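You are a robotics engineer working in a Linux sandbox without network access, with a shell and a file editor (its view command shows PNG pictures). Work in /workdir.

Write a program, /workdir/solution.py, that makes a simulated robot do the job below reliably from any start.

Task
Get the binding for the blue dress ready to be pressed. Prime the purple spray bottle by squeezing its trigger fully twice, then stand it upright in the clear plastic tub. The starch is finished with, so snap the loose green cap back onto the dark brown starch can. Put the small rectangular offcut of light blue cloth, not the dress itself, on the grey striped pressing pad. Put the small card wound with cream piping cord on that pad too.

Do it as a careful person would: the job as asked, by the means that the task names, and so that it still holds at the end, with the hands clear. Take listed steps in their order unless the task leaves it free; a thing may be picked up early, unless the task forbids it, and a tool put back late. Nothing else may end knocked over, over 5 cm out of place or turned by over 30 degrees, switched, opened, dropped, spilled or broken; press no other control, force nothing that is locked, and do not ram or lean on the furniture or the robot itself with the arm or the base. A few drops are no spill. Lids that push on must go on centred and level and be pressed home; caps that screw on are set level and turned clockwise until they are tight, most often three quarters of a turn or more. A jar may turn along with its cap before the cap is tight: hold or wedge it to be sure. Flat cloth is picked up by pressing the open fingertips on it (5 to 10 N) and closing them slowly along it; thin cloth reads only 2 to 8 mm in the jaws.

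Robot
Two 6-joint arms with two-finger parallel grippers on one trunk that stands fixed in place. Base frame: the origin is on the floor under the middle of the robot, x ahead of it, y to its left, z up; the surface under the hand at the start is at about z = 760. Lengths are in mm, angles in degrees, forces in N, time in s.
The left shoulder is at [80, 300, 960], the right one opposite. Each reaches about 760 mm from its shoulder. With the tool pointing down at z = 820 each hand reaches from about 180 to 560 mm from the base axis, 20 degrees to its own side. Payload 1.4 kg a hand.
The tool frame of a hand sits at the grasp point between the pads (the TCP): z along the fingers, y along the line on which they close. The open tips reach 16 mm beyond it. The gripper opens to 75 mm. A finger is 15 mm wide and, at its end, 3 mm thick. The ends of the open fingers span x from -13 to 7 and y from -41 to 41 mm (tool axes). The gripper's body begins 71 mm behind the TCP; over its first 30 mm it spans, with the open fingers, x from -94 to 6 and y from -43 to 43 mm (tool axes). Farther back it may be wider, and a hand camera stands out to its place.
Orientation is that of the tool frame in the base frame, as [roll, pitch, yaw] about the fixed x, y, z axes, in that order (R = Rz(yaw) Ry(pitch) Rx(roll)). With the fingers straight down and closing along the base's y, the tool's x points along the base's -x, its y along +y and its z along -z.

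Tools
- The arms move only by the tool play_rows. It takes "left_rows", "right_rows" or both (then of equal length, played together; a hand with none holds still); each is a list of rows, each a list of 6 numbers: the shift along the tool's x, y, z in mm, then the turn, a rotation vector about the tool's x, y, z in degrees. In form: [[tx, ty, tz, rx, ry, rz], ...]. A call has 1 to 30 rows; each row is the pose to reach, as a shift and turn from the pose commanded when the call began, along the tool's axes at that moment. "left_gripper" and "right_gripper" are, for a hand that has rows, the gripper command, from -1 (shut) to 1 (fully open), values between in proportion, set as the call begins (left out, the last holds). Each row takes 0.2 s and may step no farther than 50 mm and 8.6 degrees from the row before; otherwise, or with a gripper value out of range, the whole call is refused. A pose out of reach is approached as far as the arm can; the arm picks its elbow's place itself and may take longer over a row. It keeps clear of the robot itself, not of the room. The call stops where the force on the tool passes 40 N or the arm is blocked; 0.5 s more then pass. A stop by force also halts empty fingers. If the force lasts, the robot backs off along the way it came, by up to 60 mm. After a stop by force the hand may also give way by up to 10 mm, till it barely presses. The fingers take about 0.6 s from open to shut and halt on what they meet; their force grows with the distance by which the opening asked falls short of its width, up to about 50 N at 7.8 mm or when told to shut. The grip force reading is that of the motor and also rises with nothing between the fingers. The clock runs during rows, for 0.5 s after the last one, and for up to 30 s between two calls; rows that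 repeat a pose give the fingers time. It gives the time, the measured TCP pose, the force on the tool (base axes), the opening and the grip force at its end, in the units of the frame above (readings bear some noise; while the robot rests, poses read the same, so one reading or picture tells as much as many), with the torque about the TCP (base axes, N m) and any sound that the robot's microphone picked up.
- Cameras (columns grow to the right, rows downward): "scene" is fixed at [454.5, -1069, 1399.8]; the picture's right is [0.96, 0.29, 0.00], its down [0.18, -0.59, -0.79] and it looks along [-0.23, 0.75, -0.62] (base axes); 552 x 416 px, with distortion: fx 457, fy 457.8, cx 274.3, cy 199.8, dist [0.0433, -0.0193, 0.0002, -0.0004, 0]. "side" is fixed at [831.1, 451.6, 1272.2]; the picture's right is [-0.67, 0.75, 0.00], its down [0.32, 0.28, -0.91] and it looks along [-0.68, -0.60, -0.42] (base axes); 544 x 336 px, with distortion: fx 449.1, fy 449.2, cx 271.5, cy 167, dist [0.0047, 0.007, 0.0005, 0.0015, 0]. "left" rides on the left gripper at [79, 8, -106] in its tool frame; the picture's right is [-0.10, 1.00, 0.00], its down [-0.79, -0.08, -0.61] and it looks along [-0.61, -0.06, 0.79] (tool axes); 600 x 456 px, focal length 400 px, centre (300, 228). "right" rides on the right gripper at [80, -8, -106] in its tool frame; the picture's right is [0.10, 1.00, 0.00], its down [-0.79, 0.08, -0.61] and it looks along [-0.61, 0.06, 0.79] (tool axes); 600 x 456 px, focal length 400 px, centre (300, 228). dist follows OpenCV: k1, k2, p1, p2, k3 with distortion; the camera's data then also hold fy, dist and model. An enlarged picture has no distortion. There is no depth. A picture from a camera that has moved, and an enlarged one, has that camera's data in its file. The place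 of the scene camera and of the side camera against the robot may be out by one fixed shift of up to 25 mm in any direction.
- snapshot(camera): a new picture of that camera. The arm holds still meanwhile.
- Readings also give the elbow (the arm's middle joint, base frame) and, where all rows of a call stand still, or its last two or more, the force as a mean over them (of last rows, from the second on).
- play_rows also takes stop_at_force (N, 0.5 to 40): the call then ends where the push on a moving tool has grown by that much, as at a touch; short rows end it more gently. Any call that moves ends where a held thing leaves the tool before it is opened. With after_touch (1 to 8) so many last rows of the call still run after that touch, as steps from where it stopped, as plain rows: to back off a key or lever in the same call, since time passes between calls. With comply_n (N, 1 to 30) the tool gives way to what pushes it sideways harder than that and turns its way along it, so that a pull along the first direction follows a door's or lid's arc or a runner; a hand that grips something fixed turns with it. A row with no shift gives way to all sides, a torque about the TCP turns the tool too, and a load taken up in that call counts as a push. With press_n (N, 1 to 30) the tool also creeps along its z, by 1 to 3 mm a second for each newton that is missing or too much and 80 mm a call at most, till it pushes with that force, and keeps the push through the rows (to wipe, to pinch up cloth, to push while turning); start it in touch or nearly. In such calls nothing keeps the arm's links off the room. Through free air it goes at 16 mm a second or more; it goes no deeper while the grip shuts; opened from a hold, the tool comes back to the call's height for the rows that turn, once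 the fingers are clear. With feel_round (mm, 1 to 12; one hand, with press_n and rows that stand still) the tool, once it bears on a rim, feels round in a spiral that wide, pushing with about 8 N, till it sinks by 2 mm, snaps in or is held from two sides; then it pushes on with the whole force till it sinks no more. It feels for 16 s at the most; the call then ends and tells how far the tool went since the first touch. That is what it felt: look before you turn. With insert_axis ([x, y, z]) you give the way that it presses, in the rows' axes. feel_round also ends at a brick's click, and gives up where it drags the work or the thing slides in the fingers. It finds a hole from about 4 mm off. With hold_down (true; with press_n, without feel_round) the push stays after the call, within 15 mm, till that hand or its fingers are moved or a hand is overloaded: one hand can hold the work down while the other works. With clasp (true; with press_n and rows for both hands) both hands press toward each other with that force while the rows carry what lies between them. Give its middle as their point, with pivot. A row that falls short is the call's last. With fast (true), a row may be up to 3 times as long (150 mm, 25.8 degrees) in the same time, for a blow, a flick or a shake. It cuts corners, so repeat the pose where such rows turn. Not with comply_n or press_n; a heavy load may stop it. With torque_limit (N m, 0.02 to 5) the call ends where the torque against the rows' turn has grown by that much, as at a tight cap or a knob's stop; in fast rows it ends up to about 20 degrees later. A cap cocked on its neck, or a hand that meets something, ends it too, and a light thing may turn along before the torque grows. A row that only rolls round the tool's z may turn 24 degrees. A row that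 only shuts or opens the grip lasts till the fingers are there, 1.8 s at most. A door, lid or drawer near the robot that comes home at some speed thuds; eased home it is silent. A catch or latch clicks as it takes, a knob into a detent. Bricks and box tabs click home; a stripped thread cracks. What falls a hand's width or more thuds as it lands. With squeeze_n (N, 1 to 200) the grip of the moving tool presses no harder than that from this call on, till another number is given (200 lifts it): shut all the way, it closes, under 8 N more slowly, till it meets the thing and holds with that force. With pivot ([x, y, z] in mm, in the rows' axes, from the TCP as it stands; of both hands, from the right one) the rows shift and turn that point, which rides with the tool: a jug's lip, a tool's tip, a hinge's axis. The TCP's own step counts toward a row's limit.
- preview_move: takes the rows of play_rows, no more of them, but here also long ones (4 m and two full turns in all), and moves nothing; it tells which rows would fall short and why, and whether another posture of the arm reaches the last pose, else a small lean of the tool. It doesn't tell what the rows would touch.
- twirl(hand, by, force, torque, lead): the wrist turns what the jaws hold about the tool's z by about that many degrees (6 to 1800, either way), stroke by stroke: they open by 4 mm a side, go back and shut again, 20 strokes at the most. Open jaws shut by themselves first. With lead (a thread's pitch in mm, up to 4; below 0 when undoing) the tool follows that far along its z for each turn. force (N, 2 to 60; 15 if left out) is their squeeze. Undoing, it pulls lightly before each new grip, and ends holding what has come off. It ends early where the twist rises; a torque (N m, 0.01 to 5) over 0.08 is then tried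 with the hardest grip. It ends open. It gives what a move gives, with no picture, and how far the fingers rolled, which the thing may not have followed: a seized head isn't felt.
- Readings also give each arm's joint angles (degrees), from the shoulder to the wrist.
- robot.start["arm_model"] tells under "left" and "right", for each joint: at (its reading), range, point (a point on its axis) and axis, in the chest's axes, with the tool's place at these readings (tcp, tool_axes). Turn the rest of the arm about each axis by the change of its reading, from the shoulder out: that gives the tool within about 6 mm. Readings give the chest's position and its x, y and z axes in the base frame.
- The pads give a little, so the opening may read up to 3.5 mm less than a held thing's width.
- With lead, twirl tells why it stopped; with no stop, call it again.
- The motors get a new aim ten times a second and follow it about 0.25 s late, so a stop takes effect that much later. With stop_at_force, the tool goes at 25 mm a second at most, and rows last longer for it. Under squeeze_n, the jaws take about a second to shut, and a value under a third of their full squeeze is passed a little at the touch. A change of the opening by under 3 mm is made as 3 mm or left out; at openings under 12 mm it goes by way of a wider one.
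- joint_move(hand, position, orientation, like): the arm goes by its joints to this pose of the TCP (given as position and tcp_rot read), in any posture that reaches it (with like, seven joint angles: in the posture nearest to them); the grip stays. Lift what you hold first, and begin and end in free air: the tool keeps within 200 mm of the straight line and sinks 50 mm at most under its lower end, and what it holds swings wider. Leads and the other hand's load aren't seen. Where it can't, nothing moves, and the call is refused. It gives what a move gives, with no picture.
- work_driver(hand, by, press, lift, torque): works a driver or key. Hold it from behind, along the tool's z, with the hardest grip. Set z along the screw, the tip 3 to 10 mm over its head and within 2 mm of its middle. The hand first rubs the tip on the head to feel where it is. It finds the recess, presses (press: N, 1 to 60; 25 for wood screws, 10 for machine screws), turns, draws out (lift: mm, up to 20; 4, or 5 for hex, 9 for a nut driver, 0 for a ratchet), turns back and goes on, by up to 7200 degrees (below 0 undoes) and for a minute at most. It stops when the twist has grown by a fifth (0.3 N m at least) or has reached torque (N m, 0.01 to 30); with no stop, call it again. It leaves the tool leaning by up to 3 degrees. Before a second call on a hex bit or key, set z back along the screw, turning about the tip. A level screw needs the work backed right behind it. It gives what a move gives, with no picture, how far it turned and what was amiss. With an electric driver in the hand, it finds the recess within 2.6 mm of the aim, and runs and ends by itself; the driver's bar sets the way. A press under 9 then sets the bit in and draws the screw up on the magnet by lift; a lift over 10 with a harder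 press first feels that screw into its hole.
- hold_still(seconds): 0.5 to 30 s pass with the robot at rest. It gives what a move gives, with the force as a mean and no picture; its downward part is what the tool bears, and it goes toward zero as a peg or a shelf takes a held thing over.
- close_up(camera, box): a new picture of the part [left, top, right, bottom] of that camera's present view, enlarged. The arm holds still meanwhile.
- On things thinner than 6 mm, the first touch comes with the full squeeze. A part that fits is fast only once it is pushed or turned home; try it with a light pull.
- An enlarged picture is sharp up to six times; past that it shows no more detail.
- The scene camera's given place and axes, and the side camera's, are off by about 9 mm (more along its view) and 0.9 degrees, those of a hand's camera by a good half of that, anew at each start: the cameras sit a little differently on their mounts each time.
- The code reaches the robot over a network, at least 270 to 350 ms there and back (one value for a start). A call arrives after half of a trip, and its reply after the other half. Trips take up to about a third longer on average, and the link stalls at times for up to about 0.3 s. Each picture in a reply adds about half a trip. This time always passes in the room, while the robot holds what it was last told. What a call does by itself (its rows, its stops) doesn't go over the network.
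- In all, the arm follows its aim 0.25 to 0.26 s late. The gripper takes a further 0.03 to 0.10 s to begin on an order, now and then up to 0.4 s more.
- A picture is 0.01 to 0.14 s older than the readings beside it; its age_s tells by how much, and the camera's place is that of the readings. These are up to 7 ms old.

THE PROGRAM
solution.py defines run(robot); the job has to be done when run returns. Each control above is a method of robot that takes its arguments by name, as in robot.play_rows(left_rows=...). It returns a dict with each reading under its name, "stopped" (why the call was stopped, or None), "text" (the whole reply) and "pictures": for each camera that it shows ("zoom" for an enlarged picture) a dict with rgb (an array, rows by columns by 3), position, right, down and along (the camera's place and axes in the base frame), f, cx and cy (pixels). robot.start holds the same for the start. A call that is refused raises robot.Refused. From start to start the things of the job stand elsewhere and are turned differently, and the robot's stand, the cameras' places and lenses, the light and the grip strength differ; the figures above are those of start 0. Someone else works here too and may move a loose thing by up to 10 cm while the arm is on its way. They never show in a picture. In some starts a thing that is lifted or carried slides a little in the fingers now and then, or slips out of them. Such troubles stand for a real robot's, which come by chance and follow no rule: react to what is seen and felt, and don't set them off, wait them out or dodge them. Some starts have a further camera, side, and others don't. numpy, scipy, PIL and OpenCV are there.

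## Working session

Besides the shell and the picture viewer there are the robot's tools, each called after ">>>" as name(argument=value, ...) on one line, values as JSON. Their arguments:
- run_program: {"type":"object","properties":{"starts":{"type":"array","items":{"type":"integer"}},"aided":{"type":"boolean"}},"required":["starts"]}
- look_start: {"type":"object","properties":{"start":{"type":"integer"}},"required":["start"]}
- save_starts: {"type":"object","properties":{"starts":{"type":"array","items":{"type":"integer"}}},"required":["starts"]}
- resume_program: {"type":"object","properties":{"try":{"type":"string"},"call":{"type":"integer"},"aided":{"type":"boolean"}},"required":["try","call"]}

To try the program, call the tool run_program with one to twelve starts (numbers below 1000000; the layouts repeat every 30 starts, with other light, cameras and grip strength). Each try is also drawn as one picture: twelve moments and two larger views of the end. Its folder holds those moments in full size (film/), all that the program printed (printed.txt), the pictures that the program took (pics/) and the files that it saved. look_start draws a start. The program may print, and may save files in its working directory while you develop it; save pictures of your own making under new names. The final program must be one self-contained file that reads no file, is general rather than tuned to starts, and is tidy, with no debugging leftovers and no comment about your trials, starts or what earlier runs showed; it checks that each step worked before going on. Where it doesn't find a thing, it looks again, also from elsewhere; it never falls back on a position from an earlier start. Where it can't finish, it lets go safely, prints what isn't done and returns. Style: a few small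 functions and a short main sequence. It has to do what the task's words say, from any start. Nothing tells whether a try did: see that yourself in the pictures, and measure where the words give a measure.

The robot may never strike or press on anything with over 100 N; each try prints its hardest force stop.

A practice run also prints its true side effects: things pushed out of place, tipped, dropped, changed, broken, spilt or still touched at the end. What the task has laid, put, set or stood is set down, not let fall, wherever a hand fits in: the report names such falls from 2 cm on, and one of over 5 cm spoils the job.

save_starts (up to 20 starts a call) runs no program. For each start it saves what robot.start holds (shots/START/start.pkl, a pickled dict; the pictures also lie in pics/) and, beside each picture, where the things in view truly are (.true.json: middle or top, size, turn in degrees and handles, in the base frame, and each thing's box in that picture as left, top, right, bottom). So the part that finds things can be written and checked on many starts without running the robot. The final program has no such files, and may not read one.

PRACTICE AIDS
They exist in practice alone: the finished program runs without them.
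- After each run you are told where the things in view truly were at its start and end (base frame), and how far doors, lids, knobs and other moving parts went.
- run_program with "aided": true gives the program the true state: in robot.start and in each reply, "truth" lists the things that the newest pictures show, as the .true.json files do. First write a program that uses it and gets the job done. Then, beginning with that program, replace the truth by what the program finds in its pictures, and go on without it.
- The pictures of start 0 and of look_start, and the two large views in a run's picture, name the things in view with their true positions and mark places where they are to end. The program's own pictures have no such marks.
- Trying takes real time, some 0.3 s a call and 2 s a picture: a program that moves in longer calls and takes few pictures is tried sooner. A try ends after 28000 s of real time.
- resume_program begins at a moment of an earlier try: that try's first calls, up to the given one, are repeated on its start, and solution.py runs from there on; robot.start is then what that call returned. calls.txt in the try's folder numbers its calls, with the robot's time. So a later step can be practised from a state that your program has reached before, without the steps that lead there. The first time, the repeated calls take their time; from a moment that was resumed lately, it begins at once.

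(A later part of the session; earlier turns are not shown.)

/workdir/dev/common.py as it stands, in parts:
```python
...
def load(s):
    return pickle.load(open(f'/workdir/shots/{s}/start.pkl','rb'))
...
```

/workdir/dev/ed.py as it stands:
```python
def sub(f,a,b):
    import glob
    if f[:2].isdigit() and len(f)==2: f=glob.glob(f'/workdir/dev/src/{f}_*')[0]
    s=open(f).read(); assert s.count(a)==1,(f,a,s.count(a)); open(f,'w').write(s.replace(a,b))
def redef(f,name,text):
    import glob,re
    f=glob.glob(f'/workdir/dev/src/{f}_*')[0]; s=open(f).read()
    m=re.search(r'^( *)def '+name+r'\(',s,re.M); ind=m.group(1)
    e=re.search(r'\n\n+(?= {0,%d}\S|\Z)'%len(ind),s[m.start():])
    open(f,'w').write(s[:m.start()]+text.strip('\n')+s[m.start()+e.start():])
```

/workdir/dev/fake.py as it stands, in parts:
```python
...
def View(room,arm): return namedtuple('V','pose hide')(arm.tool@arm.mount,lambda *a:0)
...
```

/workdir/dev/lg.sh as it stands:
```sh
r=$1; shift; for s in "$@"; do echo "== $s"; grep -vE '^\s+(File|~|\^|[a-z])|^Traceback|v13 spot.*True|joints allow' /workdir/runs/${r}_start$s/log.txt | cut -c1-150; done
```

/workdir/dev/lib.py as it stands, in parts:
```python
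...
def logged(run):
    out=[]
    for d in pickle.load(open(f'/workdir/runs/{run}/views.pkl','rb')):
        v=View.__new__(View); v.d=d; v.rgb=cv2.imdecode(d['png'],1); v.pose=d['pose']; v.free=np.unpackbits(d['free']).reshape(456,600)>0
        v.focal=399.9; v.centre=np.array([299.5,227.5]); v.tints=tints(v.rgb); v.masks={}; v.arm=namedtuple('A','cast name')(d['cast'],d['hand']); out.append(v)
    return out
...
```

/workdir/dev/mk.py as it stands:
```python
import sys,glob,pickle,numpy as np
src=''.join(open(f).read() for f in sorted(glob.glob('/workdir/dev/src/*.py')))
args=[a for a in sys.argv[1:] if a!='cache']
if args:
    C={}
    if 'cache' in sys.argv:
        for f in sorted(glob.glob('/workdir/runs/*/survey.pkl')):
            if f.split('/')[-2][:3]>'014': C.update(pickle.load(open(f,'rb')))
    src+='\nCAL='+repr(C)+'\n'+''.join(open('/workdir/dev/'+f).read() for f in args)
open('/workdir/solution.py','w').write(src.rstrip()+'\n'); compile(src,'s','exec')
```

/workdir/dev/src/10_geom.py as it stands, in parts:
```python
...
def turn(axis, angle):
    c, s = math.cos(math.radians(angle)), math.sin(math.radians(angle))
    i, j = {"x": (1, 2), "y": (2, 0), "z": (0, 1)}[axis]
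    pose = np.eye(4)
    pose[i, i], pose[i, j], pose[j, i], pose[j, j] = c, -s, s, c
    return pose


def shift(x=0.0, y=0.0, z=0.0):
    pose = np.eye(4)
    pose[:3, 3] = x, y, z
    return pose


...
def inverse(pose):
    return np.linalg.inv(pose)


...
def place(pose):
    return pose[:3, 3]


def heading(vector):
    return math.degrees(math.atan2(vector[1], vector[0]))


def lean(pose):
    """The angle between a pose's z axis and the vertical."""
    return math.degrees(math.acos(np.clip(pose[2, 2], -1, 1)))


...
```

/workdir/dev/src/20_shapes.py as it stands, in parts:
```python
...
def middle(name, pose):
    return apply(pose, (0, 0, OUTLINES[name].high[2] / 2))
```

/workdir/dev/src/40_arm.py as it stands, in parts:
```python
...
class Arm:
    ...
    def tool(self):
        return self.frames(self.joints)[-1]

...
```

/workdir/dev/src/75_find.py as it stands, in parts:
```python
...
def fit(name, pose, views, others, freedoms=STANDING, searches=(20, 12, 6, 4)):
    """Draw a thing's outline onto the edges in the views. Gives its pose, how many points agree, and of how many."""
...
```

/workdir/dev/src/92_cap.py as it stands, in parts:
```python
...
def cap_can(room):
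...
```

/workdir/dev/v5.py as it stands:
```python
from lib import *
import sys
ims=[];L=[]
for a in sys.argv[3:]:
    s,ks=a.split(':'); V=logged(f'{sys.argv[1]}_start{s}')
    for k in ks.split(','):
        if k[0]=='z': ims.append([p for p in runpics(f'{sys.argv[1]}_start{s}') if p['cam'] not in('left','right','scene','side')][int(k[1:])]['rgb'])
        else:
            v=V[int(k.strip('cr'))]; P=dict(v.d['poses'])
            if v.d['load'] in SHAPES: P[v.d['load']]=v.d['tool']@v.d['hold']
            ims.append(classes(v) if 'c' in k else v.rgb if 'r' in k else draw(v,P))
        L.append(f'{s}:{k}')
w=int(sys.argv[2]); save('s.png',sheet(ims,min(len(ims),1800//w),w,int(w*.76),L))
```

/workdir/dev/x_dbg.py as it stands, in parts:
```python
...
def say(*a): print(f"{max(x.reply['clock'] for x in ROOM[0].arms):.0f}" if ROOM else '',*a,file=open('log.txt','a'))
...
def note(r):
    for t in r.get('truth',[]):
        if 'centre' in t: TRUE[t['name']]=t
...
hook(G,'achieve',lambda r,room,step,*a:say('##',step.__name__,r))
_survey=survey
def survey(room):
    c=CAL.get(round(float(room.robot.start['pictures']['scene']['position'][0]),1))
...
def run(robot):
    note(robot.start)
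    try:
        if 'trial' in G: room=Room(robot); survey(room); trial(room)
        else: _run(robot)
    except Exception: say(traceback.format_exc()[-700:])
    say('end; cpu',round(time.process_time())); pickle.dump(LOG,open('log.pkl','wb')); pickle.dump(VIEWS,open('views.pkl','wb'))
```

```bash
cd /workdir/dev; for s in 64 78; do bash lg.sh 015 $s | awk '/==/{p=0;print} /plan cap/{p=1} /## cap_can/{p=0} p' | grep -vE 'spot can [0-9]+ False| grip' | cut -c1-110 | head -42; done; bash lg.sh 015 62 63 65 66 67 69 70 72 87 | grep -E '==|plan cap|press (3|6|1.|2.) |snap|TROUB' | sed -E 's/\] \[.*//' | awk '/==|plan/{printf "\n"} {printf "%s; ", $0}' | sed -E 's/[0-9]+ +press/F/g; s/ +/ /g' | cut -c1-420
```

```text
== 64
225 plan cap left tilt 15 [-41.  22.  37. -71.   5.  18.] [271.9 -79.3 866. ] y-0 l0.0
233 v34 glance left cap True [301.4  88.2 759.6] y-0 l0.0 (74, 74)
238 v35 glance left cap True [302.3  87.2 758. ] y-0 l0.0 (100, 100)
248 v36 hold cap 40.2 [ 1.8  0.1 19. ] [ 291.1 -110.2  909.5] y-0 l0.2 (27, 48)
248 v37 glance left can True [272.4 -79.7 758.8] y-0 l0.1 (54, 110)
250 v38 hold cap 40.2 [ 1.8  0.1 19. ] [ 290.7 -110.5  908.6] y0 l0.1 (28, 48)
250 v38 glance left can True [272.3 -79.7 758.7] y0 l0.1 (56, 110)
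253 v39 hold cap 40.2 [ 1.8  0.1 19. ] [282.  -94.9 907.5] y0 l0.1 (27, 48)
253 v39 glance left can True [272.4 -79.4 759. ] y-0 l0.2 (124, 252)
255 v40 hold cap 40.2 [ 1.8  0.1 19. ] [273.7 -80.3 905.6] y0 l0.1 (13, 40)
255 v40 glance left can True [271.9 -79.  759.8] y0 l0.3 (152, 317)
258 v41 hold cap 43.5 [ 5.9  0.2 31.6] [274.4 -79.6 867.9] y0 l0.4 (14, 34)
258 v41 glance left can True [272.2 -78.6 760. ] y-0 l0.3 (173, 358)
267   press 3 [-1.7  3.3 -4.1] [-0.4  0.   1.2] 43.6
269   press 6 [-1.9  4.4 -5.5] [ 2.8 -2.8  4.4] 43.6
270   press 10 [-1.6  3.9 -1.7] [ 1.4 -1.2  9.7] 43.5
272   press 14 [-1.9  3.6 -0.3] [ 1.3 -2.2 14.2] 43.5
273   press 18 [-1.7  3.8  0.4] [-1.3  2.5 17. ] 43.5
274   press 22 [-1.6  4.2  0.3] [-0.3  3.2 22. ] 43.5
276   press 26 [-2.7  6.5 -3.4] [-1.8  1.4 23.9] 43.5
282 v42 hold cap 43.5 [ 2.   0.1 18.7] [ 287.7 -108.7  923.7] y-0 l0.1 (42, 51)
282 v42 glance left can True [272.5 -79.7 758.9] y-0 l0.1 (47, 96)
285 v43 hold cap 43.5 [ 2.   0.2 18.5] [280.3 -95.1 906.7] y-0 l0.3 (42, 51)
285 v43 glance left can True [272.5 -79.4 759.2] y0 l0.2 (110, 232)
287 v44 hold cap 43.5 [ 1.8  0.2 18.5] [272.4 -81.  905.9] y-0 l0.2 (30, 39)
287 v44 glance left can True [272.1 -79.  759.7] y0 l0.3 (148, 303)
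290 v45 hold cap 43.5 [ 1.7  0.2 18.4] [272.4 -80.1 879.2] y-0 l0.2 (17, 27)
290 v45 glance left can True [272.2 -79.  759.3] y0 l0.4 (188, 389)
301   press 3 [-0.4  0.5  0.8] [-1.3  2.7  2.6] 43.5
303   press 6 [-0.7  1.6 -0.4] [-2.1  3.2  5.3] 43.5
304   press 10 [-0.8  1.9  0.2] [0.6 0.4 8.1] 43.5
306   press 14 [-1.2  3.1 -2.7] [-2.3  4.2 12.7] 43.5
307   press 18 [-1.1  3.4  0.3] [-2.8  4.8 16.8] 43.5
309   press 22 [-0.9  3.6  0.7] [ 0.3  0.2 22.8] 43.5
310   press 26 [-2.2  5.5 -1.6] [-1.5  1.8 24.1] 43.5
316 v46 hold cap 43.5 [ 1.9  0.1 18.4] [ 287.8 -108.7  909.2] y0 l0.4 (39, 51)
316 v46 glance left can True [272.5 -79.7 758.2] y-0 l0.1 (57, 117)
318 v47 hold cap 43.5 [ 1.9  0.1 18.5] [281.  -95.9 906.2] y0 l0.4 (37, 51)
318 v47 glance left can True [272.7 -79.3 758.9] y-0 l0.2 (129, 264)
321 v48 hold cap 43.5 [ 1.8  0.2 18.3] [272.2 -80.1 905. ] y0 l0.1 (27, 38)
321 v48 glance left can True [272.1 -79.2 760.2] y0 l0.1 (152, 326)
== 78
260 plan cap right tilt 15 [ 50.  61. -35. -32. -15. -67.] [367.9  -5.9 866. ] y-45 l0.0
276 v34 glance right cap True [386.2  87.1 759.3] y-0 l0.1 (69, 69)
281 v35 glance right cap True [386.4  87.9 758.4] y-0 l0.1 (73, 88)
290 v36 hold cap 40.2 [ 1.2  0.1 17.2] [378.7  44.8 914. ] y-45 l0.4 (22, 43)
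290 v37 glance right can True [369.9  -4.4 759.7] y0 l0.1 (35, 78)
292 v38 hold cap 40.2 [ 1.2  0.1 17.2] [381.8  44.5 910.6] y-45 l0.1 (22, 44)
292 v38 glance right can True [369.   -5.4 759.6] y0 l0.1 (32, 78)
295 v39 hold cap 40.2 [ 1.2  0.  17.1] [375.3  19.9 908. ] y-45 l0.1 (22, 44)
295 v39 glance right can True [369.3  -5.1 759.4] y0 l0.1 (71, 220)
297 v40 hold cap 40.2 [ 1.2  0.  17.1] [369.9  -2.8 905.8] y-45 l0.2 (12, 34)
297 v40 glance right can True [369.4  -5.1 759.2] y0 l0.2 (85, 247)
300 v41 hold cap 43.7 [ 1.2  0.  17.1] [369.   -4.2 879.7] y-45 l0.3 (3, 25)
300 v41 glance right can True [369.8  -5.  758.7] y0 l0.2 (109, 337)
312   press 3 [0.4 0.  0.9] [-2.6 -3.   1.4] 43.7
313   press 6 [ 0.2 -0.2  0.6] [-1.   0.5  5.2] 43.7
314   press 10 [-0.1 -0.5  0.1] [ 0.5 -1.   8.9] 43.7
316    heard: snap
316   press 14 [-0.2 -0.6 -0.7] [ 1.   1.3 13. ] 43.7
332 v43 spot cap 2 True [368.9  -5.8 868.3] y-45 l0.0
332 v43 spot can 2 True [371.9   2.4 760. ] y0 l0.0
340 v45 spot cap 2 True [369.   -6.1 868.3] y-45 l0.0
340 v45 spot can 2 True [372.4   4.3 760. ] y0 l0.0
340 plan cap right tilt 15 [ 44.  32.  -8. -39.  -5. -14.] [372.4   4.3 866. ] y-45 l0.0
345 v46 glance right cap True [370.2  -5.3 866.6] y-45 l0.0 (44, 48)
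350 v47 glance right cap True [372.2  -2.7 864.2] y-45 l0.0 (54, 62)
363 v48 hold cap 44.5 [ 1.3 -0.3 17. ] [386.8  30.9 910.1] y-45 l1.6 (23, 45)
363 v49 glance right can False [380.7  14.8 760.3] y-0 l0.1 (19, 149)
373 v51 spot can 2 True [385.4   7.6 760. ] y0 l0.0
381 v52 hold cap 44.5 [ 1.2 -0.3 17.1] [398.7  36.2 904.6] y-45 l1.5 (25, 45)
381 v52 glance right can False [393.3  18.3 759.7] y0 l0.1 (17, 149)
383 v53 hold cap 44.5 [ 1.2 -0.3 17.1] [392.5  21.6 901. ] y-45 l1.6 (23, 45)
383 v53 glance right can False [386.2   9.7 758.9] y0 l0.0 (21, 264)
386 v54 hold cap 44.5 [ 1.2 -0.3 17.1] [382.5   5.6 899.8] y-45 l1.2 (6, 28)
386 v54 glance right can False [388.6  15.  757.7] y-0 l0.7 (44, 323)
388 v55 hold cap 44.5 [ 1.2 -0.3 17.1] [383.5   6.  875.8] y-45 l0.9 (0, 24)
388 v55 glance right can False [386.8  11.8 758.8] y0 l0.5 (69, 355)
397   press 3 [-1.3 -1.6  0.6] [2.1 0.9 5. ] 44.5
398   press 6 [-1.3 -1.5  0.7] [1.  0.5 6.6] 44.5
400   press 10 [-1.6 -1.8  0.4] [ 2.5  2.2 11.8] 44.5
401   press 14 [-1.7 -1.9 -0.2] [-1.7 -2.4 13.3] 44.5
402   press 18 [-1.8 -2.   0.3] [-0.4  0.  17. ] 44.5

== 62; 
244 plan cap left tilt 25 [-29. 30. 25. -74. 18. 42.; F 3 [ 0.1 0.5 -0.6; F 6 [-0.1 0.5 0.3; F 10 [-0.4 0.7 0. ; 292 heard: snap; F 14 [-0.5 1.4 -1. ; 
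== 63; 
220 plan cap right tilt 15 [ 59. 46. -5. -55. -10. -26.; F 3 [ 1. -0.2 1.1; F 6 [ 0.1 -1.3 0.3; F 10 [-0.4 -1.7 0.6; F 14 [-0.6 -1.9 0.6; 275 heard: snap; F 18 [-1.3 -3. 0.1; 
319 plan cap left tilt 15 [-63. 36. -15. -37. 1. -1.; 367 TROUBLE in locate the can was not found; 
== 65; 
246 plan cap left tilt 25 [-40. 29. 26. -72. 20. 52.; F 3 [ 0.6 -0.5 0.6; F 6 [ 0.3 -0.2 0.7; F 10 [0.2 0.2 0. ; 299 heard: snap; F 14 [-0.4 1.1 -0.8; 
322 plan cap right tilt 15 [ 44. 21. 8. -44. 5. 14.; 425 TROUBLE in locate the can was not found; 
== 66; 
248 plan cap right tilt 15 [ 47. 49. -12. -55. 2. -3.; F 3 [ 0.2 -0.1 0.9; F 6 [ 0.1 -0.2 0.6; F 10 [-0.5 -0.2 0.4; 296 heard: snap; F 14 [-0.9 -0.6 -0.6; 
== 67; 
225 plan cap left tilt 10 [-27. 31. 25. -57. 10. -83.; F 3 [-0.1 0.8 0.9; F 6 [0.3 0.9 0.2; F 10 [ 0. 1.4 -0.1; 274 heard: snap; F 14 [-0.3 1.8 -0.8; 
296 plan cap left tilt 15 [-44. 33. -8. -38. -10. -39.; 357 TROUBLE in locate the can was not found; 
389 plan cap left tilt 15 [-44. 33. -9. -38. -10. -39.; 452 TROUBLE in locate the can was not found; 
483 TROUBLE in plan_move no hand can move the cap from where it is; 
483 TROUBLE in plan_move no hand can move the cap from where it is; 
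483 TROUBLE in plan_move no hand can move the cap from where it is; 
483 TROUBLE in plan_move no hand can move the cap from where it is; 
483 TROUBLE in plan_move no hand can move the cap from where it is; 
483 TROUBLE in plan_move no hand can move the cap from where it is; 
483 TROUBLE in plan_move no hand can move the cap from where it is; 
483 TROUBLE in plan_move no hand can move the cap from where it is; 483 TROUBLE in reach_for no hand can move the cap from where it is; 
534 plan cap left tilt 15 [-43. 33. -7. -40. -10. -39.; 603 TROUBLE in locate the can was not found; 
== 69; 
230 plan cap left tilt 25 [-20. 32. 22. -60. 25. 70.; F 3 [ 0.1 -0.4 0.8; F 6 [ 0.1 -0. 0.6; F 10 [-0.1 0.5 0.7; 278 heard: snap; F 14 [-0.7 1. -0.5; 
== 70; 
229 plan cap left tilt 25 [-35. 22. 39. -85. 9. 17.; F 3 [0.4 0. 0.1; F 6 [0.4 0. 0.5; F 10 [ 0.2 0.3 -0.2; 278 heard: snap; F 14 [-0. 0.7 -0.7; 
== 72; 
229 plan cap right tilt 15 [ 53. 52. -16. -49. -6. -20.; F 3 [ 0.3 -0. 1. ; F 6 [ 0.2 -0.1 0.6; 278 heard: snap; F 10 [-0.1 -0.3 -0.3; 
== 87; 
208 plan cap right tilt 15 [ 51. 57. -28. -47. 4. 15.; F 3 [-0.5 0.1 0.8; F 6 [-0.5 0.1 0.4; F 10 [-1. 0.2 0. ; 267 heard: snap; F 14 [-1.3 -0.1 -0.6; 
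294 plan cap right tilt 15 [ 37. 27. -0. -45. -3. -13.; 328 TROUBLE in carry there is no clear way for the cap; 422 TROUBLE in locate the can was not found; 
539 TROUBLE in plan_move no hand can move the card from where it is; 
```

```bash
cd /workdir/dev; cat > cl.py <<'E'
import pickle,sys,numpy as np
np.set_printoptions(precision=1,suppress=True,linewidth=190)
for l in pickle.load(open(f'/workdir/runs/{sys.argv[1]}_start{sys.argv[2]}/log.pkl','rb')):
    r=l['r']; h=l['hand']
    if float(sys.argv[3])<r['clock']<float(sys.argv[4]): print(r['clock'],h[0],l['tool'][:3,3],l['q'].round(),'cmd-read',l['cmd'][:3,3]-r[h+'_position'],r[h+'_contact_force'],r[h+'_grip_width'],'' if l['known'] else 'UNKNOWN',r['stopped'] or '',r.get('heard') or '')
E
python cl.py 015 67 152 204 | grep ' l '
```

```text
152.9 l [450.5 132.6 944.7] [-28.  19.   0. -45. -19. -34.] cmd-read [-1.   2.5 -1.6] [-0.4, 0.5, 0.0] 54.5   
155.6 l [451.  132.8 944.2] [-28.  19.   0. -45. -19. -34.] cmd-read [-1.5  2.4 -1.1] [0.5, -1.1, 0.6] 23.9   
159.7 l [ 405.6  229.1 1008.2] [-14.   1.   8. -40.  -7.  -9.] cmd-read [10.8 -1.5 14.1] [-3.1, 0.9, -6.2] 23.5   
175.1 l [ 415.6  298.2 1019.2] [ -0.   1.   6. -38.   2.   8.] cmd-read [ 6.4  1.4 12.7] [0.9, -2.2, -2.1] 23.5   
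189.6 l [ 412.4  298.  1017.7] [ -0.   1.   6. -37.   3.   9.] cmd-read [ 6.7  1.  12.8] [1.4, -1.3, -3.4] 23.5   
190.6 l [ 413.9  297.8 1018.2] [ -0.   1.   6. -38.   3.   9.] cmd-read [ 9.4  1.1 15.1] [-0.1, -2.0, -4.2] 23.5   
191.6 l [ 413.8  299.  1018.3] [ -0.   1.   6. -38.   3.  10.] cmd-read [10.  2. 16.] [0.0, -1.2, -5.1] 23.5   
192.6 l [ 416.4  298.3 1019.2] [ -0.   1.   6. -38.   3.  10.] cmd-read [ 7.9  1.5 15.3] [3.5, -2.0, -1.2] 23.5   
193.6 l [ 415.1  298.6 1018.5] [ -0.   1.   6. -38.   3.  10.] cmd-read [ 4.6  2.9 14. ] [1.8, -0.5, -3.6] 23.5   
196.7 l [434.4 298.8 972.5] [ -0.   0.  19. -56.   3.  10.] cmd-read [-11.2   0.2 -12.5] [3.4, 0.0, 7.9] 23.7   
198.1 l [435.7 298.8 973. ] [ -0.   0.  19. -56.   3.  10.] cmd-read [-1.2 -0.3 -0.6] [-1.7, 0.1, -1.1] 23.5   
199.7 l [435.6 298.8 973. ] [ -0.   0.  19. -56.   3.  10.] cmd-read [-1.2 -0.6 -0.6] [-0.1, -0.6, -0.4] 54.5   
202.1 l [ 396.8  301.  1024.3] [  0.  -8.  14. -43.   3.  10.] cmd-read [0.4 1.  6.5] [0.8, -0.6, -2.0] 54.5   
```

```bash
cd /workdir/dev; python v5.py 015 450 67:23,24,28,31 64:38,40,41,45 61:24,27,38,39
```

```text
(no output)
```

View /workdir/view/s.png

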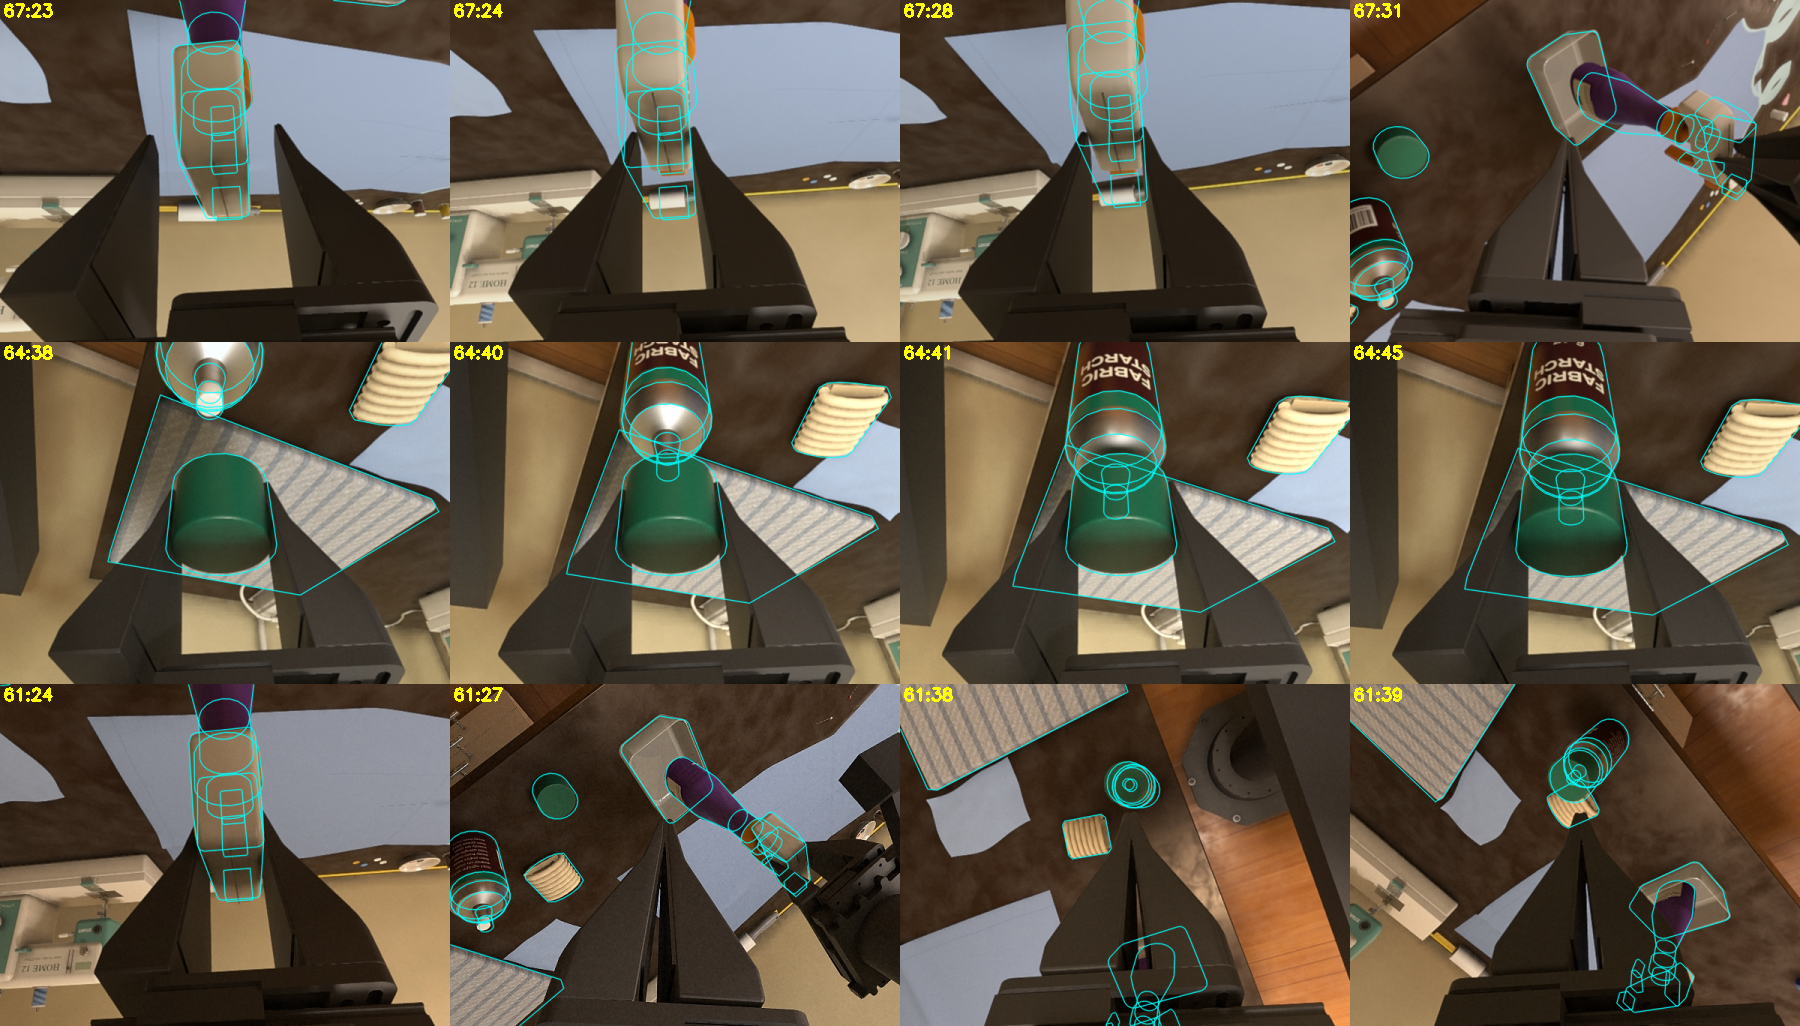

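```bash
cd /workdir/dev; cat > g6.py <<'E'
from lib import *
import re,sys,os
np.set_printoptions(precision=1)
for run in sys.argv[2:]:
  for d in sorted(glob.glob(f'/workdir/runs/{run}*')):
    V=logged(os.path.basename(d)); H=None; out=[]; n=0
    for k,v in enumerate(V):
        name=v.d['load']
        if v.d['load'] is None and H and v.d['hand']==H[2]: H=None
        if name!=sys.argv[1]: continue
        if H is None or H[0]!=name: H=(name,v.d['hold'],v.d['hand']); out.append('|')
        if k and np.abs(V[k-1].d['tool']-v.d['tool']).max()<.3: continue
        n+=1
        if n>5: break
        P=v.d['tool']@H[1]
        F=[fit(name,shift(z=-z)@P,[v],{},np.array([1,1,4,1,1,2]),(8,5,3)) for z in (0,6,12,18,24)]
        p,a,c=max(F,key=lambda f:f[1]/(f[2]+10))
        out.append(f"v{k}{middle(name,p)-middle(name,P)} l{lean(p):.0f} {a}/{c}({F[0][1]})")
    print(d[-2:],*out)
E
python g6.py bottle 015; python g6.py cap 015; python g6.py card 015
```

```text
61 | v24[-0.2  0.3  1. ] l1 97/164(97)
62 | v16[0.  0.2 1.4] l1 91/155(91) | v28[0.2 0.4 2.8] l1 112/151(112)
63 | v16[-0.  -0.6  1.4] l1 115/158(115) | v28[ 0.2  0.  -0.1] l1 118/160(118)
64 | v16[0.3 0.1 1.1] l1 134/206(134) | v28[0.4 0.  2.3] l1 158/214(158)
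65 | v16[ 0.4 -0.6 -0.2] l1 122/154(120) | v28[ 0.1 -0.3  0.8] l2 103/162(103)
66 | v16[ 0.   0.2 -0.8] l1 98/162(98) | v28[-0.1 -0.3 -0.6] l1 78/137(78)
67 | v24[ -0.9   0.7 -22.3] l0 97/142(53) v28[ -0.9   1.1 -25.2] l0 98/140(54)
69 | v16[-0.4  0.2 -0.9] l1 119/156(119) | v28[ 0.2  0.3 -0.1] l1 118/156(115)
70 | v16[-0.1  0.3  1.2] l1 92/166(92) | v28[0.  0.  0.7] l1 99/169(99)
72 | v16[0.  0.2 1.6] l1 144/194(144) | v28[-0.1 -0.1  1. ] l0 135/192(135)
78 | v16[ 0.3 -0.7  4.2] l2 135/178(135) | v28[ 0.3 -0.2  1.6] l1 132/175(132)
87 | v24[0.2 0.7 0.5] l1 124/185(124)
61 | v32[ 0.3 -0.1  3.9] l0 27/46(27) v34[ 0.4 -0.1  3.9] l0 27/46(27) v35[ 0.4 -0.1  3.9] l0 27/46(27) v36[ 0.3 -0.1  3.8] l0 27/46(27) v37[ 0.3 -0.1  3.5] l0 28/49(28) |
62 | v36[ 0.  -0.  -0.8] l0 32/52(32) v38[ 0.3 -0.3 -1.3] l0 32/52(31) v39[-0.  -0.  -0.8] l0 33/52(33) v40[ 0.1 -0.3 -1.2] l1 32/51(33) v41[-0.   0.1 -1.1] l0 30/55(30)
63 | v36[-0.3  0.6  6.4] l0 24/29(24) v38[-0.2  0.6  6.5] l0 25/30(25) v39[-0.3  0.6  6.2] l0 26/31(26) v40[-0.3  0.5  5.5] l0 25/34(25) v41[-0.2  0.9  4.6] l0 36/44(32) |
64 | v36[ 0.2 -0.2  2.3] l0 27/48(27) v38[ 0.4 -0.5  1.7] l0 27/47(27) v39[ 0.3 -0.5  1.6] l0 26/47(26) v40[ 0.3 -0.1  2.2] l0 28/48(28) v41[ 0.4 -0.4  1.2] l1 30/52(29)
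65 | v36[ 0.1 -0.4  0.3] l0 30/52(29) v38[-0.  -0.1  0.8] l0 29/51(29) v39[-0.1 -0.1  0.8] l0 30/51(30) v40[ 0.1 -0.4  0.3] l0 30/52(29) v41[-0.2 -0.1  0.4] l0 31/55(31)
66 | v36[0.6 0.2 2.4] l0 26/44(25) v38[ 0.3 -0.   3.1] l0 25/43(25) v39[0.7 0.1 2.4] l0 26/44(25) v40[0.6 0.1 2.3] l0 25/44(24) v41[0.5 0.2 0.5] l0 25/47(23)
67 | v38[-0.  -0.4 -3. ] l0 48/48(48) v40[-0.  -0.4 -3. ] l1 48/48(48) v41[-0.  -0.4 -2.9] l0 48/48(48) v42[-0.  -0.4 -2.9] l0 48/48(48) v43[-0.2 -0.8 -2. ] l0 51/51(51) |
69 | v36[ 0.1 -0.2  2.9] l0 27/46(27) v38[ 0.1 -0.2  2.9] l0 27/46(27) v39[ 0.1 -0.5  2.5] l0 29/50(27) v40[ 0.1 -0.5  2.5] l0 29/48(27) v41[ 0.1 -0.2  2.6] l0 26/51(26)
70 | v36[ 0.3 -0.1 -2.5] l0 32/50(29) v38[ 0.3 -0.1 -2.5] l0 32/50(30) v39[ 0.1  0.1 -2.1] l0 31/50(31) v40[ 0.1  0.1 -2.1] l0 29/50(29) v41[ 0.1  0.3 -2.5] l0 30/53(30)
72 | v36[0.  0.2 1.7] l0 25/46(25) v38[0.  0.2 1.7] l0 25/46(25) v39[0.1 0.6 0.9] l0 24/45(24) v40[0.  0.2 1.7] l0 25/46(25) v41[0.3 0.1 1.1] l0 29/50(29)
78 | v36[0.  0.3 4.3] l0 22/43(22) v38[0.  0.3 4.3] l0 22/43(22) v39[0.  0.4 4.3] l0 22/43(22) v40[0.  0.3 4.3] l0 22/43(22) v41[0.3 0.3 3.7] l0 25/46(25) |
87 | v32[0.6 0.  1.1] l1 27/47(26) v34[ 0.2 -0.1  2.1] l0 26/47(26) v35[ 0.6 -0.   1.2] l0 27/47(26) v36[ 0.2 -0.2  2. ] l0 27/47(27) v37[ 0.6 -0.2  0.6] l0 30/52(28) |
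61
62 | v49[ -0.4   0.1 -20.9] l1 27/44(0)
63 | v66[ 0.1 -0.6  0.6] l0 67/70(67)
64 | v106[ 0.2 -0.1 -1.6] l0 60/72(57)
65 | v82[0.  0.1 0.5] l0 26/31(26)
66 | v51[-0.2  0.1 -1.6] l0 53/71(29)
67 | v108[-0.1 -0.6 -2.1] l0 22/42(22)
69 | v51[ 0.3 -0.1 -0.3] l0 35/46(35)
70 | v49[-0.4  0.   1.7] l0 64/70(64)
72 | v49[-0.2 -0.1 -1.3] l0 28/54(28)
78 | v127[-0.4 -0.1 -2.8] l1 44/59(44)
87 | v86[-0.2 -0.1 -3.7] l0 31/45(31)
```

```bash
cd /workdir/dev; python - <<'E'
from ed import *
sub('x_dbg.py',"    note(robot.start)\n","""    note(robot.start); _snap=robot.snapshot
    class R:
        def __getattr__(s,n): return getattr(r0,n)
        def snapshot(s,**k): r=_snap(**k); note(r); return r
    r0,robot=robot,R()
""")
sub('x_dbg.py',"_survey=survey\n","""_pc=press_cap
def press_cap(arm,seat):
    if TRUE:
        View(ROOM[0],arm); R=turn('z',-heading(arm.tool[:,0]))[:3,:3]
        say('TRUE cap-seat',R@(np.array(TRUE['starch can cap']['centre'])-TRUE['starch can']['centre']-(0,0,61)),'belief',R@(place(arm.tool@arm.hold)-place(seat)),'hold',R@(place(arm.tool@arm.hold)-place(arm.tool@inverse(arm.grasp.tool))),{k:v for k,v in TRUE['starch can cap'].items() if k not in('name','centre','size','yaw','box')})
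    return _pc(arm,seat)
_survey=survey
""")
E
cat > x_t.py <<'E'
def trial(room):
    cap_can(room)
E
python mk.py cache x_dbg.py x_t.py; python v5.py 015 450 63:36,36c 78:36,36c 61:32,32c 62:49,49c
```

```text
(no output)
```

View /workdir/view/s.png

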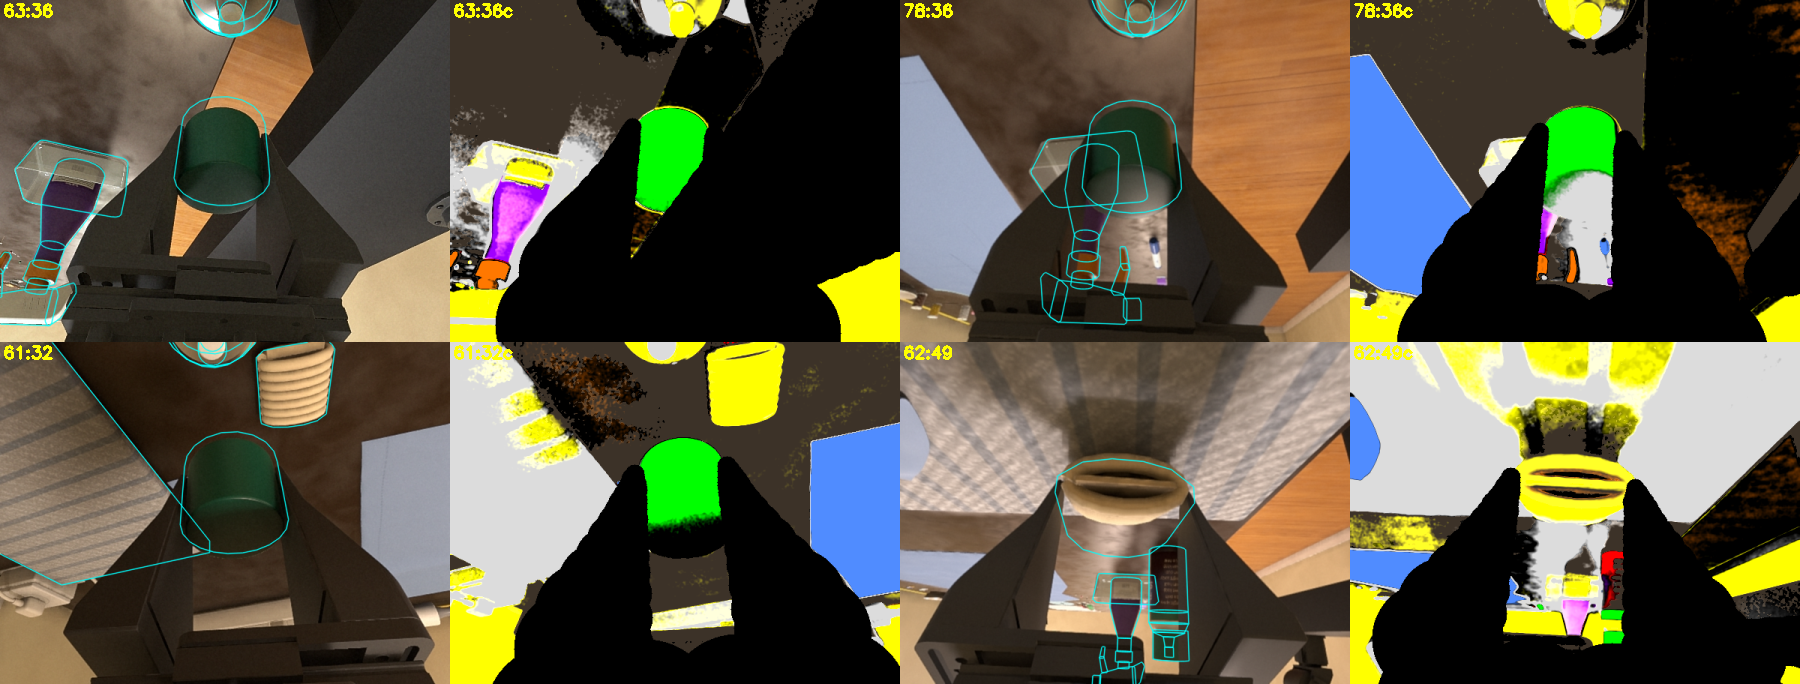

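>>> run_program(starts=[61,63,64,67,78], aided=true)

```text
start 61: the program ran to its end; ended at 57 s after 36 calls; force stops 0; side effects: none; picture: runs/016_start61/film.png
truly, at the start (base frame, mm): small spray bottle middle [435.0, 185.0, 861.0], turned -178.0 degrees; small spray bottle trigger middle [465.0, 186.0, 918.0], turned to -0.0 degrees (shut 0.0, open 20.0); notions tub top [410.0, 280.0, 764.0], turned -4.0 degrees; starch can middle [337.0, 21.0, 823.0], turned 2.0 degrees; blue offcut middle [605.0, -54.0, 761.0], its own corners [[518.0, -114.0, 761.0], [685.0, -109.0, 767.0], [691.0, -4.0, 760.0], [524.0, -7.0, 760.0]], 100% lying open; pressing pad top [483.0, -260.0, 781.0], turned 0.0 degrees; card of piping cord middle [441.0, 55.0, 775.0], turned 168.0 degrees; spray button middle [337.0, 21.0, 891.0], slid to -0.0 (shut 0.0, open 2.0); marker pen middle [350.0, 600.0, 769.0], turned -90.0 degrees; starch can cap middle [340.0, 140.0, 777.0], turned -90.0 degrees; notions tub middle [410.0, 280.0, 785.0], turned 0.0 degrees; pressing pad middle [483.0, -260.0, 772.0], turned 0.0 degrees; purple clip jaw middle [350.0, 798.0, 772.0], turned to -0.0 degrees (shut 0.0, open 32.0)
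truly, at the end (base frame, mm): small spray bottle middle [435.0, 185.0, 861.0], turned -178.0 degrees; small spray bottle trigger middle [465.0, 186.0, 918.0], turned to -0.0 degrees (shut 0.0, open 20.0); notions tub top [410.0, 280.0, 764.0], turned -4.0 degrees; starch can middle [337.0, 22.0, 823.0], turned 2.0 degrees; blue offcut middle [605.0, -54.0, 761.0], its own corners [[518.0, -114.0, 761.0], [685.0, -109.0, 767.0], [691.0, -4.0, 760.0], [524.0, -7.0, 760.0]], 100% lying open; pressing pad top [483.0, -260.0, 781.0], turned 0.0 degrees; card of piping cord middle [441.0, 55.0, 775.0], turned 168.0 degrees; spray button middle [337.0, 22.0, 891.0], slid to -0.0 (shut 0.0, open 2.0); starch can cap middle [337.0, 22.0, 884.0], turned -91.0 degrees; notions tub middle [410.0, 280.0, 785.0], turned 0.0 degrees; pressing pad middle [483.0, -260.0, 772.0], turned 0.0 degrees; marker pen middle [350.0, 600.0, 769.0], turned -90.0 degrees
truly, parts that move: small spray bottle trigger turns from 0 (shut) to 20 (open) degrees: -0 at the start, -0 to -0 on the way, -0 at the end; spray button slides from 0 (shut) to 2 (open) mm: -0 at the start, -0 to -0 on the way, -0 at the end; purple clip jaw turns from 0 (shut) to 32 (open) degrees: -0 at the start, -0 to -0 on the way, -0 at the end

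start 63: the program ran to its end; ended at 66 s after 44 calls; force stops 0; side effects: none; picture: runs/016_start63/film.png
truly, at the start (base frame, mm): small spray bottle middle [395.0, 80.0, 861.0], turned -165.0 degrees; small spray bottle trigger middle [424.0, 88.0, 918.0], turned to -0.0 degrees (shut 0.0, open 20.0); notions tub top [360.0, 230.0, 764.0], turned -4.0 degrees; starch can middle [264.0, -100.0, 823.0], turned -30.0 degrees; blue offcut middle [555.0, -104.0, 761.0], its own corners [[468.0, -164.0, 761.0], [635.0, -159.0, 767.0], [641.0, -54.0, 760.0], [474.0, -57.0, 760.0]], 100% lying open; pressing pad top [433.0, -310.0, 781.0], turned 0.0 degrees; card of piping cord middle [424.0, -101.0, 775.0], turned -110.0 degrees; spray button middle [264.0, -100.0, 891.0], slid to -0.0 (shut 0.0, open 2.0); marker pen middle [300.0, 550.0, 769.0], turned -90.0 degrees; pressing pad middle [433.0, -310.0, 772.0], turned 0.0 degrees; notions tub middle [360.0, 230.0, 785.0], turned 0.0 degrees; starch can cap middle [290.0, 90.0, 777.0], turned -90.0 degrees; purple clip jaw middle [300.0, 748.0, 772.0], turned to -0.0 degrees (shut 0.0, open 32.0); fabric clip middle [300.0, 747.0, 764.0], turned -90.0 degrees; sewing pin middle [510.0, 715.0, 761.0], turned 78.0 degrees
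truly, at the end (base frame, mm): small spray bottle middle [395.0, 80.0, 861.0], turned -165.0 degrees; small spray bottle trigger middle [424.0, 88.0, 918.0], turned to -0.0 degrees (shut 0.0, open 20.0); notions tub top [360.0, 230.0, 764.0], turned -4.0 degrees; starch can middle [264.0, -100.0, 823.0], turned -30.0 degrees; blue offcut middle [555.0, -104.0, 761.0], its own corners [[468.0, -164.0, 761.0], [635.0, -159.0, 767.0], [641.0, -54.0, 760.0], [474.0, -57.0, 760.0]], 100% lying open; pressing pad top [433.0, -310.0, 781.0], turned 0.0 degrees; card of piping cord middle [424.0, -101.0, 775.0], turned -110.0 degrees; spray button middle [264.0, -100.0, 891.0], slid to -0.0 (shut 0.0, open 2.0); starch can cap middle [264.0, -100.0, 884.0], turned -149.0 degrees; pressing pad middle [433.0, -310.0, 772.0], turned 0.0 degrees; notions tub middle [360.0, 230.0, 785.0], turned 0.0 degrees; marker pen middle [300.0, 550.0, 769.0], turned -90.0 degrees
truly, parts that move: small spray bottle trigger turns from 0 (shut) to 20 (open) degrees: -0 at the start, -0 to -0 on the way, -0 at the end; spray button slides from 0 (shut) to 2 (open) mm: -0 at the start, -0 to -0 on the way, -0 at the end; purple clip jaw turns from 0 (shut) to 32 (open) degrees: -0 at the start, -0 to -0 on the way, -0 at the end

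start 64: the program ran to its end; ended at 60 s after 40 calls; force stops 0; side effects: none; picture: runs/016_start64/film.png
truly, at the start (base frame, mm): small spray bottle middle [427.0, 38.0, 861.0], turned -36.0 degrees; small spray bottle trigger middle [402.0, 56.0, 918.0], turned to -0.0 degrees (shut 0.0, open 20.0); notions tub top [360.0, 230.0, 764.0], turned -4.0 degrees; starch can middle [262.0, -78.0, 823.0], turned -158.0 degrees; blue offcut middle [555.0, -104.0, 761.0], its own corners [[468.0, -164.0, 761.0], [635.0, -159.0, 767.0], [641.0, -54.0, 760.0], [474.0, -57.0, 760.0]], 100% lying open; pressing pad top [433.0, -310.0, 781.0], turned 0.0 degrees; card of piping cord middle [428.0, -68.0, 775.0], turned 110.0 degrees; spray button middle [262.0, -78.0, 891.0], slid to -0.0 (shut 0.0, open 2.0); starch can cap middle [290.0, 90.0, 777.0], turned -90.0 degrees; notions tub middle [360.0, 230.0, 785.0], turned 0.0 degrees; pressing pad middle [433.0, -310.0, 772.0], turned 0.0 degrees
truly, at the end (base frame, mm): small spray bottle middle [427.0, 38.0, 861.0], turned -36.0 degrees; small spray bottle trigger middle [402.0, 56.0, 918.0], turned to -0.0 degrees (shut 0.0, open 20.0); notions tub top [360.0, 230.0, 764.0], turned -4.0 degrees; starch can middle [263.0, -77.0, 823.0], turned -159.0 degrees; blue offcut middle [555.0, -104.0, 761.0], its own corners [[468.0, -164.0, 761.0], [635.0, -159.0, 767.0], [641.0, -54.0, 760.0], [474.0, -57.0, 760.0]], 100% lying open; pressing pad top [433.0, -310.0, 781.0], turned 0.0 degrees; card of piping cord middle [428.0, -68.0, 775.0], turned 110.0 degrees; starch can cap middle [263.0, -77.0, 884.0], turned -119.0 degrees; pressing pad middle [433.0, -310.0, 772.0], turned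 0.0 degrees; notions tub middle [360.0, 230.0, 785.0], turned 0.0 degrees; marker pen middle [300.0, 550.0, 769.0], turned -90.0 degrees
truly, parts that move: small spray bottle trigger turns from 0 (shut) to 20 (open) degrees: -0 at the start, -0 to -0 on the way, -0 at the end; spray button slides from 0 (shut) to 2 (open) mm: -0 at the start, -0 to -0 on the way, -0 at the end

start 67: the program ran to its end; ended at 60 s after 39 calls; force stops 0; side effects: none; picture: runs/016_start67/film.png
truly, at the start (base frame, mm): small spray bottle middle [459.0, 131.0, 861.0], turned -170.0 degrees; small spray bottle trigger middle [489.0, 136.0, 918.0], turned to -0.0 degrees (shut 0.0, open 20.0); notions tub top [410.0, 230.0, 764.0], turned -4.0 degrees; starch can middle [379.0, 8.0, 823.0], turned 128.0 degrees; blue offcut middle [605.0, -104.0, 761.0], its own corners [[518.0, -163.0, 761.0], [685.0, -159.0, 767.0], [691.0, -54.0, 760.0], [524.0, -57.0, 760.0]], 100% lying open; pressing pad top [483.0, -310.0, 781.0], turned 0.0 degrees; card of piping cord middle [423.0, -109.0, 775.0], turned -6.0 degrees; spray button middle [379.0, 8.0, 891.0], slid to -0.0 (shut 0.0, open 2.0); marker pen middle [350.0, 550.0, 769.0], turned -90.0 degrees; starch can cap middle [340.0, 90.0, 777.0], turned -90.0 degrees; notions tub middle [410.0, 230.0, 785.0], turned 0.0 degrees; purple clip jaw middle [350.0, 748.0, 772.0], turned to -0.0 degrees (shut 0.0, open 32.0); fabric clip middle [350.0, 748.0, 764.0], turned -90.0 degrees; pressing pad middle [483.0, -310.0, 772.0], turned 0.0 degrees
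truly, at the end (base frame, mm): small spray bottle middle [459.0, 131.0, 861.0], turned -170.0 degrees; small spray bottle trigger middle [489.0, 136.0, 918.0], turned to -0.0 degrees (shut 0.0, open 20.0); starch can middle [380.0, 7.0, 823.0], turned 128.0 degrees; blue offcut middle [605.0, -104.0, 761.0], its own corners [[518.0, -163.0, 761.0], [685.0, -159.0, 767.0], [691.0, -54.0, 760.0], [524.0, -57.0, 760.0]], 100% lying open; pressing pad top [483.0, -310.0, 781.0], turned 0.0 degrees; card of piping cord middle [423.0, -109.0, 775.0], turned -6.0 degrees; starch can cap middle [380.0, 7.0, 884.0], turned -72.0 degrees; notions tub middle [410.0, 230.0, 785.0], turned 0.0 degrees; pressing pad middle [483.0, -310.0, 772.0], turned 0.0 degrees
truly, parts that move: small spray bottle trigger turns from 0 (shut) to 20 (open) degrees: -0 at the start, -0 to -0 on the way, -0 at the end; spray button slides from 0 (shut) to 2 (open) mm: -0 at the start, -0 to -0 on the way, -0 at the end; purple clip jaw turns from 0 (shut) to 32 (open) degrees: -0 at the start, -0 to -0 on the way, -0 at the end; top desk pedestal drawer slides from 0 (shut) to 455 (open) mm: 0 at the start, 0 to 0 on the way, 0 at the end

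start 78: the program ran to its end; ended at 63 s after 42 calls; force stops 0; side effects: none; picture: runs/016_start78/film.png
truly, at the start (base frame, mm): small spray bottle middle [533.0, 96.0, 861.0], turned 50.0 degrees; small spray bottle trigger middle [514.0, 73.0, 918.0], turned to -0.0 degrees (shut 0.0, open 20.0); notions tub top [460.0, 230.0, 764.0], turned -4.0 degrees; starch can middle [374.0, -1.0, 823.0], turned -66.0 degrees; blue offcut middle [655.0, -104.0, 761.0], its own corners [[568.0, -164.0, 761.0], [735.0, -159.0, 767.0], [741.0, -54.0, 760.0], [574.0, -57.0, 760.0]], 100% lying open; pressing pad top [533.0, -310.0, 781.0], turned 0.0 degrees; card of piping cord middle [492.0, -108.0, 775.0], turned 20.0 degrees; spray button middle [374.0, -1.0, 891.0], slid to -0.0 (shut 0.0, open 2.0); starch can cap middle [390.0, 90.0, 777.0], turned -90.0 degrees; notions tub middle [460.0, 230.0, 785.0], turned 0.0 degrees; pressing pad middle [533.0, -310.0, 772.0], turned 0.0 degrees
truly, at the end (base frame, mm): small spray bottle middle [533.0, 96.0, 861.0], turned 50.0 degrees; small spray bottle trigger middle [514.0, 73.0, 918.0], turned to -0.0 degrees (shut 0.0, open 20.0); notions tub top [460.0, 230.0, 764.0], turned -4.0 degrees; starch can middle [374.0, -2.0, 823.0], turned -66.0 degrees; blue offcut middle [655.0, -104.0, 761.0], its own corners [[568.0, -164.0, 761.0], [735.0, -159.0, 767.0], [741.0, -54.0, 760.0], [574.0, -57.0, 760.0]], 100% lying open; pressing pad top [533.0, -310.0, 781.0], turned 0.0 degrees; card of piping cord middle [492.0, -108.0, 775.0], turned 20.0 degrees; spray button middle [374.0, -2.0, 891.0], slid to -0.0 (shut 0.0, open 2.0); starch can cap middle [374.0, -2.0, 884.0], turned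 -134.0 degrees; notions tub middle [460.0, 230.0, 785.0], turned 0.0 degrees; pressing pad middle [533.0, -310.0, 772.0], turned 0.0 degrees; marker pen middle [400.0, 550.0, 769.0], turned -90.0 degrees
truly, parts that move: small spray bottle trigger turns from 0 (shut) to 20 (open) degrees: -0 at the start, -0 to -0 on the way, -0 at the end; spray button slides from 0 (shut) to 2 (open) mm: -0 at the start, -0 to -0 on the way, -0 at the end; top desk pedestal drawer slides from 0 (shut) to 455 (open) mm: 0 at the start, 0 to 0 on the way, 0 at the end
```

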